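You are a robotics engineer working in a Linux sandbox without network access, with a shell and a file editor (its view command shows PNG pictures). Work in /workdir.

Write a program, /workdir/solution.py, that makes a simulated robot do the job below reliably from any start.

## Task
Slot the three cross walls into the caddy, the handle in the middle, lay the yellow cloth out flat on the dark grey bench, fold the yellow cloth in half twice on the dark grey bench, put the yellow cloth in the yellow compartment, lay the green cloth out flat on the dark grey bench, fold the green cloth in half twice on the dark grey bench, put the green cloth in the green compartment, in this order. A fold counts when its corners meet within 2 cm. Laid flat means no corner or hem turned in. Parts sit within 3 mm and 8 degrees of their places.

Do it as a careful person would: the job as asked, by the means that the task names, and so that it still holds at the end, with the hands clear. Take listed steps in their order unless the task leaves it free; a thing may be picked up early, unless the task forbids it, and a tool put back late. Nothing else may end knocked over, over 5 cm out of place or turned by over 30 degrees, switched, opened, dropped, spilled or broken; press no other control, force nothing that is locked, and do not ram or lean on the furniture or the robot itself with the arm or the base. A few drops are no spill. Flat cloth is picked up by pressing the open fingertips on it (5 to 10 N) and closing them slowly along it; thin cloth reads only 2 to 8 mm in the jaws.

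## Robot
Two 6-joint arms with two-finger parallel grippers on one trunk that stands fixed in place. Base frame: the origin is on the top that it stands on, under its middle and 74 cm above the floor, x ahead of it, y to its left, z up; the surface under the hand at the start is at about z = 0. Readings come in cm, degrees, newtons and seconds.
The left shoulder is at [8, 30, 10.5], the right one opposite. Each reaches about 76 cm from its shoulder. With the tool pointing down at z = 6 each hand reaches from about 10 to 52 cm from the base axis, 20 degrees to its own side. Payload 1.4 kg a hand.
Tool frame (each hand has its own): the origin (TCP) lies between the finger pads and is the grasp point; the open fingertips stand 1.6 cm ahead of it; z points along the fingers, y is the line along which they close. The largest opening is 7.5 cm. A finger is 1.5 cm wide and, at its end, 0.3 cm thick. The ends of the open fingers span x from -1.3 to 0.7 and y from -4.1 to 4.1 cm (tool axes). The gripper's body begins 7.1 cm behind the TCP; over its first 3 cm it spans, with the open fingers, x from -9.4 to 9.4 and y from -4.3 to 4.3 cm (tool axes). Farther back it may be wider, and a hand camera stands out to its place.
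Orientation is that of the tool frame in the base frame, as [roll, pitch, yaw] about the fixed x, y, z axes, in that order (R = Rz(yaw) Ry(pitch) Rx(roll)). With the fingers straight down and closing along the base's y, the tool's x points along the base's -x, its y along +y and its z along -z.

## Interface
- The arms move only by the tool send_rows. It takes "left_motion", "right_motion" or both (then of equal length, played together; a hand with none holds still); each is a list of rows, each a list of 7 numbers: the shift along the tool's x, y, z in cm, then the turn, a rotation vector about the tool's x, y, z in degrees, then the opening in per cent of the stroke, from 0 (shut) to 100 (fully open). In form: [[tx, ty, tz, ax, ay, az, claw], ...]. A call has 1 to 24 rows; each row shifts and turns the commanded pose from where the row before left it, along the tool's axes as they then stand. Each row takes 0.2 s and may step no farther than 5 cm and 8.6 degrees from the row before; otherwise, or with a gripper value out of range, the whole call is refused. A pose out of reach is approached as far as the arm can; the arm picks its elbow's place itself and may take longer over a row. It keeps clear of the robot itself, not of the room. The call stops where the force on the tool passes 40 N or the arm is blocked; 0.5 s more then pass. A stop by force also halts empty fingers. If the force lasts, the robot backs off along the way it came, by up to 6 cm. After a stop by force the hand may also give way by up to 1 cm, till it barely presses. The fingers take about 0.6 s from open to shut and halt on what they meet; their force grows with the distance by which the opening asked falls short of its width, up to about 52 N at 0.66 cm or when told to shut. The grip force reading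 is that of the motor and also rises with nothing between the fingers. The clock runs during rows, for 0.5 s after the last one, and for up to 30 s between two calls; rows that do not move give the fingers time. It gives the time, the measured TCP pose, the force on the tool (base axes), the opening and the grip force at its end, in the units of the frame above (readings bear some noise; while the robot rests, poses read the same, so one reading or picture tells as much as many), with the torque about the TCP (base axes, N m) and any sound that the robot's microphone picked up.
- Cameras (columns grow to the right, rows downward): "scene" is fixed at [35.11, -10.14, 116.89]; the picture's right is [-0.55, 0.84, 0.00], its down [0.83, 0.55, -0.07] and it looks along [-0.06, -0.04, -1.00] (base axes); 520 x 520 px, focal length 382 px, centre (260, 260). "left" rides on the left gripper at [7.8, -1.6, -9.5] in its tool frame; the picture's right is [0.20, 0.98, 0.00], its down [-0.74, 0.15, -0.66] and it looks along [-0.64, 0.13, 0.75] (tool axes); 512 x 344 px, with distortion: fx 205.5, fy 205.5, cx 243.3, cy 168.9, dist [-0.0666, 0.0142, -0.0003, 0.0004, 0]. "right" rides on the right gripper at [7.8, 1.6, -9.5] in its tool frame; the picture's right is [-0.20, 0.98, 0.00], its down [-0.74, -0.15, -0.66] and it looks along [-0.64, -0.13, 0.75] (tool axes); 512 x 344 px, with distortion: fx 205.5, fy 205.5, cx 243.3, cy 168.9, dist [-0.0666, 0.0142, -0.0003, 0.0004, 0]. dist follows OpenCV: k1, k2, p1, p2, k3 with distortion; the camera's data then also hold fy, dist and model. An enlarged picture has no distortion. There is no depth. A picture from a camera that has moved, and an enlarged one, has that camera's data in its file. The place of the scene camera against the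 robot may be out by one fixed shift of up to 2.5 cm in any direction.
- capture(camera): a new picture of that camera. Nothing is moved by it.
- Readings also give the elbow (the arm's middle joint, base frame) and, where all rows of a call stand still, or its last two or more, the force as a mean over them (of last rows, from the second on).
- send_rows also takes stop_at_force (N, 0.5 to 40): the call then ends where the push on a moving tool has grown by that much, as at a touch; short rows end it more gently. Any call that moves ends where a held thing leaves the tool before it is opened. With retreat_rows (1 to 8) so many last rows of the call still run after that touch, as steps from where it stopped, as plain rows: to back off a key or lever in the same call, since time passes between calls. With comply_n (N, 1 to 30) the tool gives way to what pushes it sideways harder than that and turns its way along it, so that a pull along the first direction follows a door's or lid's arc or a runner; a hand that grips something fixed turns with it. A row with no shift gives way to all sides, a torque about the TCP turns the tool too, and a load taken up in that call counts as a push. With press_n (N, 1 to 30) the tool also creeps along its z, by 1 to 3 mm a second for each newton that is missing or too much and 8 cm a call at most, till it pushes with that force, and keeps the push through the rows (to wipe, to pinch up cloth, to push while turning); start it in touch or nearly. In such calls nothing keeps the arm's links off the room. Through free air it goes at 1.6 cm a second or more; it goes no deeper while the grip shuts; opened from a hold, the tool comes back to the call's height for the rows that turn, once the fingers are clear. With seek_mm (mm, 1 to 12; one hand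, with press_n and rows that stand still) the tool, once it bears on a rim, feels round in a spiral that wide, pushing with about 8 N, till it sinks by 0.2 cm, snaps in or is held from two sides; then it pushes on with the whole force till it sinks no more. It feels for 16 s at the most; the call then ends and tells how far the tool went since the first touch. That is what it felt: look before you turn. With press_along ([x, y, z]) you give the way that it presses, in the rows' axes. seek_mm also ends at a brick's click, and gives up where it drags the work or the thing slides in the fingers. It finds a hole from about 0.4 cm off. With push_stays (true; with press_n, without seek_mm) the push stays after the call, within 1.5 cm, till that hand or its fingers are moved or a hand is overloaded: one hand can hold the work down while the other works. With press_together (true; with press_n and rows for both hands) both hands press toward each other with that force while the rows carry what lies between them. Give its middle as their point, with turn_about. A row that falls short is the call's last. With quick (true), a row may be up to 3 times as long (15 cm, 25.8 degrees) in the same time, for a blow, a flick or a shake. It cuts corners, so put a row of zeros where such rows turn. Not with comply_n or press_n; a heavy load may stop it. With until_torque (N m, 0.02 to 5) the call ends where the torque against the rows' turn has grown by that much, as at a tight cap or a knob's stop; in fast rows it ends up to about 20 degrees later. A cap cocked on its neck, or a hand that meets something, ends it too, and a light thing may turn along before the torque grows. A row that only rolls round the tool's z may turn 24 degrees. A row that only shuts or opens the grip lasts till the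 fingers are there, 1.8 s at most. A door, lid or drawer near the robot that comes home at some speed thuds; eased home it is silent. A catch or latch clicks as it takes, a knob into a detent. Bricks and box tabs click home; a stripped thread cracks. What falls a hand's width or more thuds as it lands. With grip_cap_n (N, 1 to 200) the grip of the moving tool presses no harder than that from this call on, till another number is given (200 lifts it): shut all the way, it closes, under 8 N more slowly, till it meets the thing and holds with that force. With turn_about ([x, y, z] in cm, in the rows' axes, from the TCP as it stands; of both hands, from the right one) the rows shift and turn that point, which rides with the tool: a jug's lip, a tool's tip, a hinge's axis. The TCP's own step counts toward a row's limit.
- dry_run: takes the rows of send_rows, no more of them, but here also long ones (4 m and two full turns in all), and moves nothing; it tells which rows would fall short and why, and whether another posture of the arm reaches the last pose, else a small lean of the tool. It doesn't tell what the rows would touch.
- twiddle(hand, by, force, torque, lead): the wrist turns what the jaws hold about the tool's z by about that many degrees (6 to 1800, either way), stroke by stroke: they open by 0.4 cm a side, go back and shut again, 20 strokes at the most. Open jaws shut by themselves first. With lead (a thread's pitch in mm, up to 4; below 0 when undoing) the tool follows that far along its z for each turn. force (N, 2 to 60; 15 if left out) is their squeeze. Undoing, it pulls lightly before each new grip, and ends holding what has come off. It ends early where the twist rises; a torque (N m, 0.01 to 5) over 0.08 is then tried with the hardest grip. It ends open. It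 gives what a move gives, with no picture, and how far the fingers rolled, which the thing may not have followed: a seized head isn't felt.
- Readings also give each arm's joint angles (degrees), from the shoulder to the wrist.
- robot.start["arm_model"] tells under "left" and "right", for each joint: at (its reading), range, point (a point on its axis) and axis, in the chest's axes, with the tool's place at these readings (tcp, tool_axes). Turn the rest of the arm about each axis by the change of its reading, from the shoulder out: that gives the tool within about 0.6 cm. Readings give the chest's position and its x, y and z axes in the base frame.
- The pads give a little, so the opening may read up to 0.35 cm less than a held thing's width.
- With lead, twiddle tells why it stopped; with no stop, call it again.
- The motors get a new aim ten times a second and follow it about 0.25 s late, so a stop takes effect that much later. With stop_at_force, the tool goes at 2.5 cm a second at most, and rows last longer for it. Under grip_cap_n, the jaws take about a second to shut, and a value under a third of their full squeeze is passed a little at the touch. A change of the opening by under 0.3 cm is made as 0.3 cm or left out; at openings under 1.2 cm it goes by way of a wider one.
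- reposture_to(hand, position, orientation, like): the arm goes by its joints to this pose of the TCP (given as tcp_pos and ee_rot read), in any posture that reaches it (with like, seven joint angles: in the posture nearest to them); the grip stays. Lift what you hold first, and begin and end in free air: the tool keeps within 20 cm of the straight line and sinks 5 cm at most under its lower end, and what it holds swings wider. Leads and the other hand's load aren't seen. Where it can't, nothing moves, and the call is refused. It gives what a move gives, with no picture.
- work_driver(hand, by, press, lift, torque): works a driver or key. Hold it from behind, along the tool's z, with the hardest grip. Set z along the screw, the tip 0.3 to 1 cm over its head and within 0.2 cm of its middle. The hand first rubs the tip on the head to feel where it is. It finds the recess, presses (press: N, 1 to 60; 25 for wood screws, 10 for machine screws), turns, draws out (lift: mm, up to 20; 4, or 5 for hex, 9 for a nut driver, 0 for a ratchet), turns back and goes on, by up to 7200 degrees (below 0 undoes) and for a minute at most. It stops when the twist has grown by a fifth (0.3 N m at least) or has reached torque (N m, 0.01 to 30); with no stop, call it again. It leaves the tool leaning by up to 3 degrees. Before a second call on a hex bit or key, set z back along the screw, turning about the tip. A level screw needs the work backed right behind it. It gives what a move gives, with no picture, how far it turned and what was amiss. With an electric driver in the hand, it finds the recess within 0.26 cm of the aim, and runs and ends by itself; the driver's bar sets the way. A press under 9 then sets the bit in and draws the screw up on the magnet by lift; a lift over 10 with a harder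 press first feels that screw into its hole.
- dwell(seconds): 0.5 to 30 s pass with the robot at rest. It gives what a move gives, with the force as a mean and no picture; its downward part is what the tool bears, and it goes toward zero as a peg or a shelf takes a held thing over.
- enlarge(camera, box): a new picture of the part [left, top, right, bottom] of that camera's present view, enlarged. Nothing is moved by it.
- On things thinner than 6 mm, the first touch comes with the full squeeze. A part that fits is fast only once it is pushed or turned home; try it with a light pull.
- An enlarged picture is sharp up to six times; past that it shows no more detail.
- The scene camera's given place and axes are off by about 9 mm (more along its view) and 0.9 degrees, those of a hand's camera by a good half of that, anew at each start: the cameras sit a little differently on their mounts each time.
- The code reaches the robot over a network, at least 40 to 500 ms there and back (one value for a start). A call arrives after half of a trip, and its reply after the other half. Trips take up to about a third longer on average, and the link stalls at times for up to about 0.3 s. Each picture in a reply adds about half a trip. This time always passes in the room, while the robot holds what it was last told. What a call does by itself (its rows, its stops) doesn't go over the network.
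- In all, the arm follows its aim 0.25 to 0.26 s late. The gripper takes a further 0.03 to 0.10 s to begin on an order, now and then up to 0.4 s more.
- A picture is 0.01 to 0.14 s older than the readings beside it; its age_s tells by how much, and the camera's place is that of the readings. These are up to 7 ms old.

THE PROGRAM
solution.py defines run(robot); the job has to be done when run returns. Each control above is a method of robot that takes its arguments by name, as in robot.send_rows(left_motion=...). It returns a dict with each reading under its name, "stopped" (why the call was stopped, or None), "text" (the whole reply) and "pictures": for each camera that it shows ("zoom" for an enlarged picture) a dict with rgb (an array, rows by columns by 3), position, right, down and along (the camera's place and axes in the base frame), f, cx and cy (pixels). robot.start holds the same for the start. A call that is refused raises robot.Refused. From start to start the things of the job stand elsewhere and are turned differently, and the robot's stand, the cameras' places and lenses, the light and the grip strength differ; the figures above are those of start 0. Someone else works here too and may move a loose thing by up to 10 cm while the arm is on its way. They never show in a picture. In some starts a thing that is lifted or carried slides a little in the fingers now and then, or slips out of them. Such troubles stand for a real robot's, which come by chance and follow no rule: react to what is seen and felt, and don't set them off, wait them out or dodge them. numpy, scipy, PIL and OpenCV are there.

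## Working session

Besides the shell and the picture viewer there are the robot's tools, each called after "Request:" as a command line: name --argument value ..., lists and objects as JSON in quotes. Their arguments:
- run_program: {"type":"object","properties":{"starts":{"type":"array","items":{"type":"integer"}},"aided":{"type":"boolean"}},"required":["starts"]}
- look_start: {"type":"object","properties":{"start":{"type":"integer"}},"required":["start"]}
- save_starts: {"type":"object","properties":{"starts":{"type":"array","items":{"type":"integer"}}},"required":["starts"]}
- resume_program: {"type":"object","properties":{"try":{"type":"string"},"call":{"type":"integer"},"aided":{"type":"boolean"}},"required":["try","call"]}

Start 0 reads:
t: 0.0
left_tcp_pos: [39.85, 29.31, 11.69]
left_ee_rot: [-179.1, -0.4, -179.8]
left_wrist_force: [-0.4, -0.4, -0.1]
left_moment: [0.01, -0.02, 0.01]
left_gripper_width: 7.5
left_grasp_force: 0.1
left_joint angles: [0.6, 25.2, 0.0, 75.6, 79.6, 89.0, 0.8]
left_elbow: [19.21, 29.9, 34.38]
right_tcp_pos: [39.83, -29.34, 12.43]
right_ee_rot: [179.2, -0.5, 179.6]
right_wrist_force: [0.6, 0.0, -0.6]
right_moment: [0.05, -0.02, -0.01]
right_gripper_width: 7.5
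right_grasp_force: 0.0
right_joint angles: [0.6, 25.3, 0.0, 73.7, 81.4, 89.2, 1.0]
right_elbow: [19.3, -29.89, 34.4]
chest position: [-0.0, 0.0, 10.5]
chest axes: [[1.0, 0.0, 0.0], [0.0, 1.0, 0.0], [0.0, 0.0, 1.0]]
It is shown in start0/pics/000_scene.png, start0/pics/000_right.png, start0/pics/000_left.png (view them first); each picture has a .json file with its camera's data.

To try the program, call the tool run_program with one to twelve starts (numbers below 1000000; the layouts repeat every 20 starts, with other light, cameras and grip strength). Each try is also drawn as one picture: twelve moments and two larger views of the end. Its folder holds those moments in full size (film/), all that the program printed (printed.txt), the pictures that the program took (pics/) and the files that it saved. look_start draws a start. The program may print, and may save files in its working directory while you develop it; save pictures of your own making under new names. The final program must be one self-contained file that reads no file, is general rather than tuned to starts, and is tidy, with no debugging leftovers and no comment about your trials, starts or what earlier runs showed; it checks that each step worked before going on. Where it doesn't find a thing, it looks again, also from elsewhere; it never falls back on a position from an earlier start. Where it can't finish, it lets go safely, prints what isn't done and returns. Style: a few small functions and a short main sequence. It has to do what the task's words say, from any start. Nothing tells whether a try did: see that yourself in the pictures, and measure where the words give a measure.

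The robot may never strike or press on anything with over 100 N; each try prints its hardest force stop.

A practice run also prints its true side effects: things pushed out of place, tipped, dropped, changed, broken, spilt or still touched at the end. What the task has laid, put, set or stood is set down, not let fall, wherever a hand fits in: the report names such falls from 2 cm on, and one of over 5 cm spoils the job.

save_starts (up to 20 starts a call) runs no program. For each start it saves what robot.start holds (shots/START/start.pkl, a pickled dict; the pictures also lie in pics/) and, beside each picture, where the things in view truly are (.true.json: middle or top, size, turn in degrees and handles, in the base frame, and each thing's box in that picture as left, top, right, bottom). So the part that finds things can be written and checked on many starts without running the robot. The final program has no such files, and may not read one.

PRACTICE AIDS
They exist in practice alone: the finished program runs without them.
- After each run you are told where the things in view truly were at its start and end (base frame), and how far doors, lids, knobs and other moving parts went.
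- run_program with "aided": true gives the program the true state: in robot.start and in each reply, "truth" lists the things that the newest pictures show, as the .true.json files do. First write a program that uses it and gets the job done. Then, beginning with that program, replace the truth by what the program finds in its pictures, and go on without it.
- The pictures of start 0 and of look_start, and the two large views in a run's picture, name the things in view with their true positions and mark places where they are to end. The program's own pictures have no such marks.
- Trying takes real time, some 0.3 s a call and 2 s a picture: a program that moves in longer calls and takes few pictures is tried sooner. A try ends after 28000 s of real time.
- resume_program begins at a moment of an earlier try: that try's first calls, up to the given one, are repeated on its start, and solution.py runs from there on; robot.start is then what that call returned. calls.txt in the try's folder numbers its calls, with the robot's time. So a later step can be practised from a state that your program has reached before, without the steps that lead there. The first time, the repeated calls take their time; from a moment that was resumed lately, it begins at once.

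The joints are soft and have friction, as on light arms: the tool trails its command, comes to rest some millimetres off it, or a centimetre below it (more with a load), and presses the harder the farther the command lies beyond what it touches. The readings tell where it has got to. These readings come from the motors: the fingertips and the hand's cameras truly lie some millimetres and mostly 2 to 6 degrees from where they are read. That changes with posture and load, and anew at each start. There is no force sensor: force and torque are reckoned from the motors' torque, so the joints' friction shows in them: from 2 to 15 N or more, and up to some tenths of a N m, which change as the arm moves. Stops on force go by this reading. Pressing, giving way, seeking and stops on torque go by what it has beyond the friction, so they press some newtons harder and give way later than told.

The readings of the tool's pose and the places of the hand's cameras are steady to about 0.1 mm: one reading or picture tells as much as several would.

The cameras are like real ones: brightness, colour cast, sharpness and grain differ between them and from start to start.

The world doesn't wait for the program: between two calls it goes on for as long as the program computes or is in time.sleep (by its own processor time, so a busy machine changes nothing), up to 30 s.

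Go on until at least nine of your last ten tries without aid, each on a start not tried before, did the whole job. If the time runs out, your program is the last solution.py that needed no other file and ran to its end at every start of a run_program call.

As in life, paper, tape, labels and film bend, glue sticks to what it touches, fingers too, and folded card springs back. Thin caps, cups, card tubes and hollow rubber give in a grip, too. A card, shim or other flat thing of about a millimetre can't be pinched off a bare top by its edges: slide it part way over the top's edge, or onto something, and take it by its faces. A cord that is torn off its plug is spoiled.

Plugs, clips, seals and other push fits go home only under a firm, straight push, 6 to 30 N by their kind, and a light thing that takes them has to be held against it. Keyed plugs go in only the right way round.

```bash
cd /workdir; ls -laR . | head -50; cat start0/pics/*.json; nproc; free -g; python3 --version; python3 -c "import numpy, scipy, cv2, PIL; print(numpy.__version__, scipy.__version__, cv2.__version__, PIL.__version__)"
```

```text
.:
total 16
drwxr-xr-x  4 agent agent 4096 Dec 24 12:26 .
drwxr-xr-x 22 root  root  4096 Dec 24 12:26 ..
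drwxr-xr-x  2 agent agent 4096 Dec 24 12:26 pics
drwxr-xr-x  3 agent agent 4096 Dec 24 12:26 start0

./pics:
total 8
drwxr-xr-x 2 agent agent 4096 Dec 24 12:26 .
drwxr-xr-x 4 agent agent 4096 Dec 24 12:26 ..

./start0:
total 12
drwxr-xr-x 3 agent agent 4096 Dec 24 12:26 .
drwxr-xr-x 4 agent agent 4096 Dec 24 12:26 ..
drwxr-xr-x 2 agent agent 4096 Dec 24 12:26 pics

./start0/pics:
total 824
drwxr-xr-x 2 agent agent   4096 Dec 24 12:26 .
drwxr-xr-x 3 agent agent   4096 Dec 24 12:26 ..
-rw-r--r-- 1 agent agent    273 Jan  1  1970 000_left.json
-rw-r--r-- 1 agent agent 205937 Jan  1  1970 000_left.png
-rw-r--r-- 1 agent agent    276 Jan  1  1970 000_right.json
-rw-r--r-- 1 agent agent 219814 Jan  1  1970 000_right.png
-rw-r--r-- 1 agent agent    195 Jan  1  1970 000_scene.json
-rw-r--r-- 1 agent agent 391839 Jan  1  1970 000_scene.png
{"position": [32.07, 27.76, 21.32], "right": [-0.2069, 0.9783, -0.014], "down": [0.7427, 0.1664, 0.6486], "along": [0.6368, 0.1238, -0.761], "f": 205.5, "cx": 243.3, "cy": 168.9, "fy": 205.5, "dist": [-0.0666, 0.0142, -0.0003, 0.0004, 0], "model": "radial", "age_s": 0.039}{"position": [32.17, -27.79, 21.95], "right": [0.2085, 0.9779, 0.0118], "down": [0.7431, -0.1662, 0.6483], "along": [0.6359, -0.1263, -0.7613], "f": 205.5, "cx": 243.3, "cy": 168.9, "fy": 205.5, "dist": [-0.0666, 0.0142, -0.0003, 0.0004, 0], "model": "radial", "age_s": 0.049}{"position": [35.11, -10.14, 116.89], "right": [-0.5473, 0.8369, 0.0], "down": [0.8349, 0.546, -0.0694], "along": [-0.0581, -0.038, -0.9976], "f": 382.2, "cx": 260.0, "cy": 260.0, "age_s": 0.034}2
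               total        used        free      shared  buff/cache   available
Mem:               3           0           3           0           0           3
Swap:              0           0           0
Python 3.13.15
2.3.5 1.16.1 4.12.0 12.3.0
```

View /workdir/start0/pics/000_scene.png

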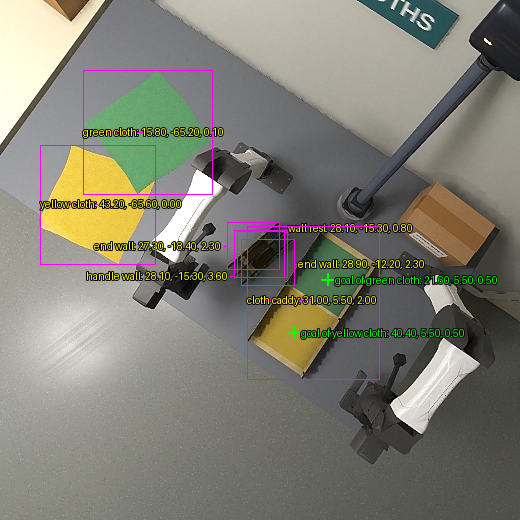

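View /workdir/start0/pics/000_right.png

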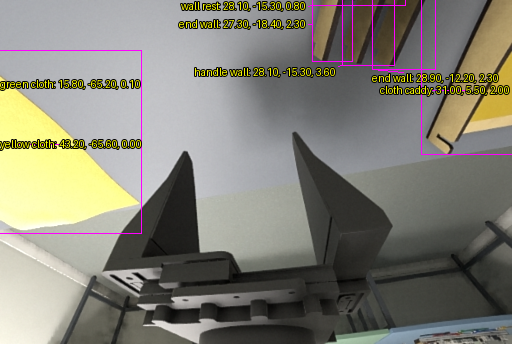

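View /workdir/start0/pics/000_left.png

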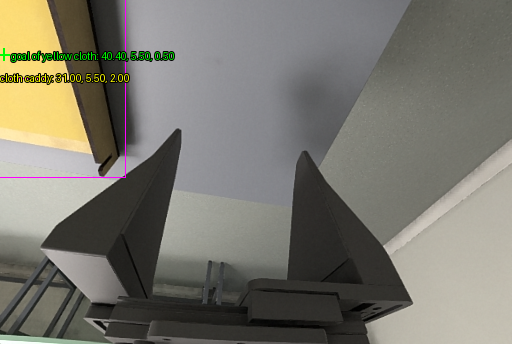

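Request:
save_starts --starts '[0,1,2,3,4,5,6,7,8,9,10,11,12,13,14,15,16,17,18,19]'

```text
shots/0: start.pkl, pics/000_scene.true.json, pics/000_right.true.json, pics/000_left.true.json
shots/1: start.pkl, pics/000_scene.true.json, pics/000_right.true.json, pics/000_left.true.json
shots/2: start.pkl, pics/000_scene.true.json, pics/000_right.true.json, pics/000_left.true.json
shots/3: start.pkl, pics/000_scene.true.json, pics/000_right.true.json, pics/000_left.true.json
shots/4: start.pkl, pics/000_scene.true.json, pics/000_right.true.json, pics/000_left.true.json
shots/5: start.pkl, pics/000_scene.true.json, pics/000_right.true.json, pics/000_left.true.json
shots/6: start.pkl, pics/000_scene.true.json, pics/000_right.true.json, pics/000_left.true.json
shots/7: start.pkl, pics/000_scene.true.json, pics/000_right.true.json, pics/000_left.true.json
shots/8: start.pkl, pics/000_scene.true.json, pics/000_right.true.json, pics/000_left.true.json
shots/9: start.pkl, pics/000_scene.true.json, pics/000_right.true.json, pics/000_left.true.json
shots/10: start.pkl, pics/000_scene.true.json, pics/000_right.true.json, pics/000_left.true.json
shots/11: start.pkl, pics/000_scene.true.json, pics/000_right.true.json, pics/000_left.true.json
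shots/12: start.pkl, pics/000_scene.true.json, pics/000_right.true.json, pics/000_left.true.json
shots/13: start.pkl, pics/000_scene.true.json, pics/000_right.true.json, pics/000_left.true.json
shots/14: start.pkl, pics/000_scene.true.json, pics/000_right.true.json, pics/000_left.true.json
shots/15: start.pkl, pics/000_scene.true.json, pics/000_right.true.json, pics/000_left.true.json
shots/16: start.pkl, pics/000_scene.true.json, pics/000_right.true.json, pics/000_left.true.json
shots/17: start.pkl, pics/000_scene.true.json, pics/000_right.true.json, pics/000_left.true.json
shots/18: start.pkl, pics/000_scene.true.json, pics/000_right.true.json, pics/000_left.true.json
shots/19: start.pkl, pics/000_scene.true.json, pics/000_right.true.json, pics/000_left.true.json
```

Request:
look_start --start 1

```text
t: 0.0
left_tcp_pos: [39.8, 29.3, 11.65]
left_ee_rot: [-179.3, -0.5, -179.6]
left_wrist_force: [-0.5, -0.1, -0.6]
left_moment: [-0.03, -0.02, 0.0]
left_gripper_width: 7.5
left_grasp_force: 0.0
left_joint angles: [0.7, 25.1, 0.0, 75.8, 79.6, 89.3, 1.1]
left_elbow: [19.2, 29.82, 34.41]
right_tcp_pos: [39.77, -29.44, 12.4]
right_ee_rot: [179.2, -0.6, -179.2]
right_wrist_force: [-0.5, 0.3, -0.4]
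right_moment: [0.02, 0.0, -0.01]
right_gripper_width: 7.5
right_grasp_force: 0.0
right_joint angles: [0.6, 25.4, 0.0, 73.8, 81.5, 89.2, -0.2]
right_elbow: [19.28, -29.91, 34.42]
chest position: [-0.01, 0.01, 10.48]
chest axes: [[1.0, 0.0, 0.0], [0.0, 1.0, 0.0], [0.0, 0.0, 1.0]]
pictures: runs/002_start1/pics/000_scene.png, runs/002_start1/pics/000_right.png, runs/002_start1/pics/000_left.png
```

```bash
cd /workdir; ls shots/0 shots/0/pics; cat shots/0/pics/000_scene.true.json; echo; cat shots/0/pics/000_right.true.json; echo; python3 -c "
import pickle
d=pickle.load(open('shots/0/start.pkl','rb'))
for k,v in d.items():
    if k=='pictures':
        for c,p in v.items(): print(c,{a:(b if a!='rgb' else b.shape) for a,b in p.items()})
    else: print(k,v)
"
```

```text
shots/0:
pics
start.pkl

shots/0/pics:
000_left.json
000_left.png
000_left.true.json
000_right.json
000_right.png
000_right.true.json
000_scene.json
000_scene.png
000_scene.true.json
{"time_s": 0.0, "things": [{"name": "end wall", "centre": [27.3, -18.4, 2.3], "size": [20.2, 0.5, 3.5], "yaw": 165.0, "tilt": 0, "foot_top_z": [0.5, 4.0], "box": [227, 222, 279, 269]}, {"name": "handle wall", "centre": [28.1, -15.3, 3.6], "size": [20.2, 0.5, 6.2], "yaw": 165.0, "tilt": 0, "foot_top_z": [0.5, 6.7], "box": [234, 230, 287, 277]}, {"name": "end wall", "centre": [28.9, -12.2, 2.3], "size": [20.2, 0.5, 3.5], "yaw": 165.0, "tilt": 0, "foot_top_z": [0.5, 4.0], "box": [241, 239, 294, 285]}, {"name": "yellow cloth", "centre": [43.2, -65.6, 0.0], "corners": [[59.5, -76.8, -2.7], [54.6, -49.3, 0.1], [26.7, -54.8, 0.1], [32.8, -82.3, 0.3]], "top_z": 0.4, "own_corners": [[59.5, -76.8, -2.7], [54.6, -49.3, 0.1], [26.7, -54.8, 0.1], [32.8, -82.3, 0.3]], "lies_open": 1.0, "box": [40, 145, 155, 264]}, {"name": "dark grey bench",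 "top": [18.5, -29.0, 0.0], "size": [138.0, 73.0], "yaw": 90.0}, {"name": "yellow compartment", "top": [40.4, 5.5, 0.5], "size": [18.2, 18.2], "yaw": 90.0}, {"name": "green cloth", "centre": [15.8, -65.2, 0.1], "corners": [[33.9, -56.8, 0.1], [7.1, -47.6, 0.1], [-1.6, -74.4, 0.1], [25.3, -83.5, 0.1]], "top_z": 0.3, "own_corners": [[25.3, -83.5, 0.1], [33.9, -56.8, 0.1], [7.1, -47.6, 0.1], [-1.6, -74.4, 0.1]], "lies_open": 1.0, "box": [83, 70, 212, 194]}, {"name": "green compartment", "top": [21.6, 5.5, 0.5], "size": [18.2, 18.2], "yaw": 90.0}, {"name": "wall rest", "centre": [28.1, -15.3, 0.8], "size": [8.6, 11.2, 1.5], "yaw": 75.0, "tilt": 0, "foot_top_z": [0.0, 1.5], "box": [237, 231, 284, 277]}, {"name": "cloth caddy", "centre": [31.0, 5.5, 2.0], "size": [19.4, 40.4, 4.0], "yaw": 90.0, "tilt": 0, "foot_top_z": [0.0, 4.0], "box": [247, 226, 379, 379]}]}
{"time_s": 0.0, "things": [{"name": "end wall", "centre": [27.3, -18.4, 2.3], "size": [20.2, 0.5, 3.5], "yaw": 165.0, "tilt": 0, "foot_top_z": [0.5, 4.0], "box": [312, -18, 352, 61]}, {"name": "handle wall", "centre": [28.1, -15.3, 3.6], "size": [20.2, 0.5, 6.2], "yaw": 165.0, "tilt": 0, "foot_top_z": [0.5, 6.7], "box": [342, -17, 394, 65]}, {"name": "end wall", "centre": [28.9, -12.2, 2.3], "size": [20.2, 0.5, 3.5], "yaw": 165.0, "tilt": 0, "foot_top_z": [0.5, 4.0], "box": [372, -16, 435, 69]}, {"name": "yellow cloth", "centre": [43.2, -65.6, 0.0], "corners": [[59.5, -76.8, -2.7], [54.6, -49.3, 0.1], [26.7, -54.8, 0.1], [32.8, -82.3, 0.3]], "top_z": 0.4, "own_corners": [[59.5, -76.8, -2.7], [54.6, -49.3, 0.1], [26.7, -54.8, 0.1], [32.8, -82.3, 0.3]], "lies_open": 1.0, "box": [-25, 50, 141, 233]}, {"name": "dark grey bench", "top": [18.5, -29.0, 0.0], "size": [138.0, 73.0], "yaw": 90.0}, {"name": "yellow compartment", "top":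 [40.4, 5.5, 0.5], "size": [18.2, 18.2], "yaw": 90.0}, {"name": "green cloth", "centre": [15.8, -65.2, 0.1], "corners": [[33.9, -56.8, 0.1], [7.1, -47.6, 0.1], [-1.6, -74.4, 0.1], [25.3, -83.5, 0.1]], "top_z": 0.3, "own_corners": [[25.3, -83.5, 0.1], [33.9, -56.8, 0.1], [7.1, -47.6, 0.1], [-1.6, -74.4, 0.1]], "lies_open": 1.0, "box": [-25, 76, -10, 97]}, {"name": "green compartment", "top": [21.6, 5.5, 0.5], "size": [18.2, 18.2], "yaw": 90.0}, {"name": "wall rest", "centre": [28.1, -15.3, 0.8], "size": [8.6, 11.2, 1.5], "yaw": 75.0, "tilt": 0, "foot_top_z": [0.0, 1.5], "box": [312, -18, 405, 5]}, {"name": "cloth caddy", "centre": [31.0, 5.5, 2.0], "size": [19.4, 40.4, 4.0], "yaw": 90.0, "tilt": 0, "foot_top_z": [0.0, 4.0], "box": [421, -14, 514, 154]}]}
stopped None
text t: 0.0
left_tcp_pos: [39.85, 29.31, 11.69]
left_ee_rot: [-179.1, -0.4, -179.8]
left_wrist_force: [-0.4, -0.4, -0.1]
left_moment: [0.01, -0.02, 0.01]
left_gripper_width: 7.5
left_grasp_force: 0.1
left_joint angles: [0.6, 25.2, 0.0, 75.6, 79.6, 89.0, 0.8]
left_elbow: [19.21, 29.9, 34.38]
right_tcp_pos: [39.83, -29.34, 12.43]
right_ee_rot: [179.2, -0.5, 179.6]
right_wrist_force: [0.6, 0.0, -0.6]
right_moment: [0.05, -0.02, -0.01]
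right_gripper_width: 7.5
right_grasp_force: 0.0
right_joint angles: [0.6, 25.3, 0.0, 73.7, 81.4, 89.2, 1.0]
right_elbow: [19.3, -29.89, 34.4]
chest position: [-0.0, 0.0, 10.5]
chest axes: [[1.0, 0.0, 0.0], [0.0, 1.0, 0.0], [0.0, 0.0, 1.0]]
t 0.0
left_tcp_pos [39.85, 29.31, 11.69]
left_ee_rot [-179.1, -0.4, -179.8]
left_wrist_force [-0.4, -0.4, -0.1]
left_moment [0.01, -0.02, 0.01]
left_gripper_width 7.5
left_grasp_force 0.1
left_joint angles [0.6, 25.2, 0.0, 75.6, 79.6, 89.0, 0.8]
left_elbow [19.21, 29.9, 34.38]
right_tcp_pos [39.83, -29.34, 12.43]
right_ee_rot [179.2, -0.5, 179.6]
right_wrist_force [0.6, 0.0, -0.6]
right_moment [0.05, -0.02, -0.01]
right_gripper_width 7.5
right_grasp_force 0.0
right_joint angles [0.6, 25.3, 0.0, 73.7, 81.4, 89.2, 1.0]
right_elbow [19.3, -29.89, 34.4]
chest position [-0.0, 0.0, 10.5]
chest axes [[1.0, 0.0, 0.0], [0.0, 1.0, 0.0], [0.0, 0.0, 1.0]]
scene {'position': array([ 35.11, -10.14, 116.89]), 'right': array([-0.5473,  0.8369,  0.    ]), 'down': array([ 0.8349,  0.546 , -0.0694]), 'along': array([-0.0581, -0.038 , -0.9976]), 'f': 382.2, 'cx': 260.0, 'cy': 260.0, 'age_s': 0.034, 'rgb': (520, 520, 3)}
right {'position': array([ 32.17, -27.79,  21.95]), 'right': array([0.2085, 0.9779, 0.0118]), 'down': array([ 0.7431, -0.1662,  0.6483]), 'along': array([ 0.6359, -0.1263, -0.7613]), 'f': 205.5, 'cx': 243.3, 'cy': 168.9, 'fy': 205.5, 'dist': array([-0.0666,  0.0142, -0.0003,  0.0004,  0.    ]), 'model': 'radial', 'age_s': 0.049, 'rgb': (344, 512, 3)}
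left {'position': array([32.07, 27.76, 21.32]), 'right': array([-0.2069,  0.9783, -0.014 ]), 'down': array([0.7427, 0.1664, 0.6486]), 'along': array([ 0.6368,  0.1238, -0.761 ]), 'f': 205.5, 'cx': 243.3, 'cy': 168.9, 'fy': 205.5, 'dist': array([-0.0666,  0.0142, -0.0003,  0.0004,  0.    ]), 'model': 'radial', 'age_s': 0.039, 'rgb': (344, 512, 3)}
arm_model {'left': {'at': [0.62, 25.19, 0.0, 75.62, 79.62, 89.05, 0.81], 'range': [[-148.0, 173.0], [-88.0, 118.0], [0.0, 0.0], [2.0, 175.0], [-88.0, 88.0], [2.0, 178.0], [-118.0, 118.0]], 'point': [[6.0, 30.0, -4.09], [8.0, 29.98, 0.0], [8.0, 29.98, 0.0], [19.23, 29.85, 23.89], [44.42, 29.58, 25.19], [48.32, 29.54, 17.76], [44.34, 29.53, 14.26]], 'axis': [[0.0, 0.0, -1.0], [0.0108, 0.9999, 0.0], [0.0, 0.0, 0.0], [0.0108, 0.9999, 0.0], [0.0108, 0.9999, 0.0], [0.9999, -0.0108, -0.0075], [0.0077, 0.0165, 0.9998]], 'slides': [False, False, False, False, False, False, False], 'tcp': [39.84, 29.3, 1.2], 'tool_axes': [[-1.0, -0.0034, 0.0078], [-0.0035, 0.9999, -0.0165], [-0.0077, -0.0165, -0.9998]]}, 'right': {'at': [0.6, 25.34, 0.0, 73.75, 81.39, 89.22, 0.98], 'range': [[-148.0, 173.0], [-88.0, 118.0], [0.0, 0.0], [2.0, 175.0], [-88.0, 88.0], [2.0, 178.0], [-118.0, 118.0]], 'point': [[6.0, -30.0, -4.09], [8.0, -29.98, 0.0], [8.0, -29.98, 0.0], [19.3, -29.86, 23.86], [44.44, -29.6, 25.92], [48.32, -29.56, 18.49], [44.34, -29.55, 14.99]], 'axis': [[0.0, 0.0, 1.0], [-0.0104, 0.9999, 0.0], [0.0, 0.0, 0.0], [-0.0104, 0.9999, 0.0], [-0.0104, 0.9999, 0.0], [-0.9999, -0.0104, 0.0083], [-0.0084, 0.0136, -0.9999]], 'slides': [False, False, False, False, False, False, False], 'tcp': [39.83, -29.35, 1.93], 'tool_axes': [[-0.9999, 0.0066, 0.0085], [0.0068, 0.9999, 0.0135], [-0.0084, 0.0136, -0.9999]]}}
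```

```bash
cd /workdir; mkdir -p v; python3 -c "
import pickle, numpy as np
from PIL import Image
for g in range(2):
  ims=[pickle.load(open(f'shots/{i}/start.pkl','rb'))['pictures']['scene']['rgb'] for i in range(g*10,g*10+10)]
  ims+= [np.zeros_like(ims[0])]*2
  Image.fromarray(np.vstack([np.hstack(ims[r*4:r*4+4]) for r in range(3)])).save(f'v/all{g}.png')
"
```

```text
(no output)
```

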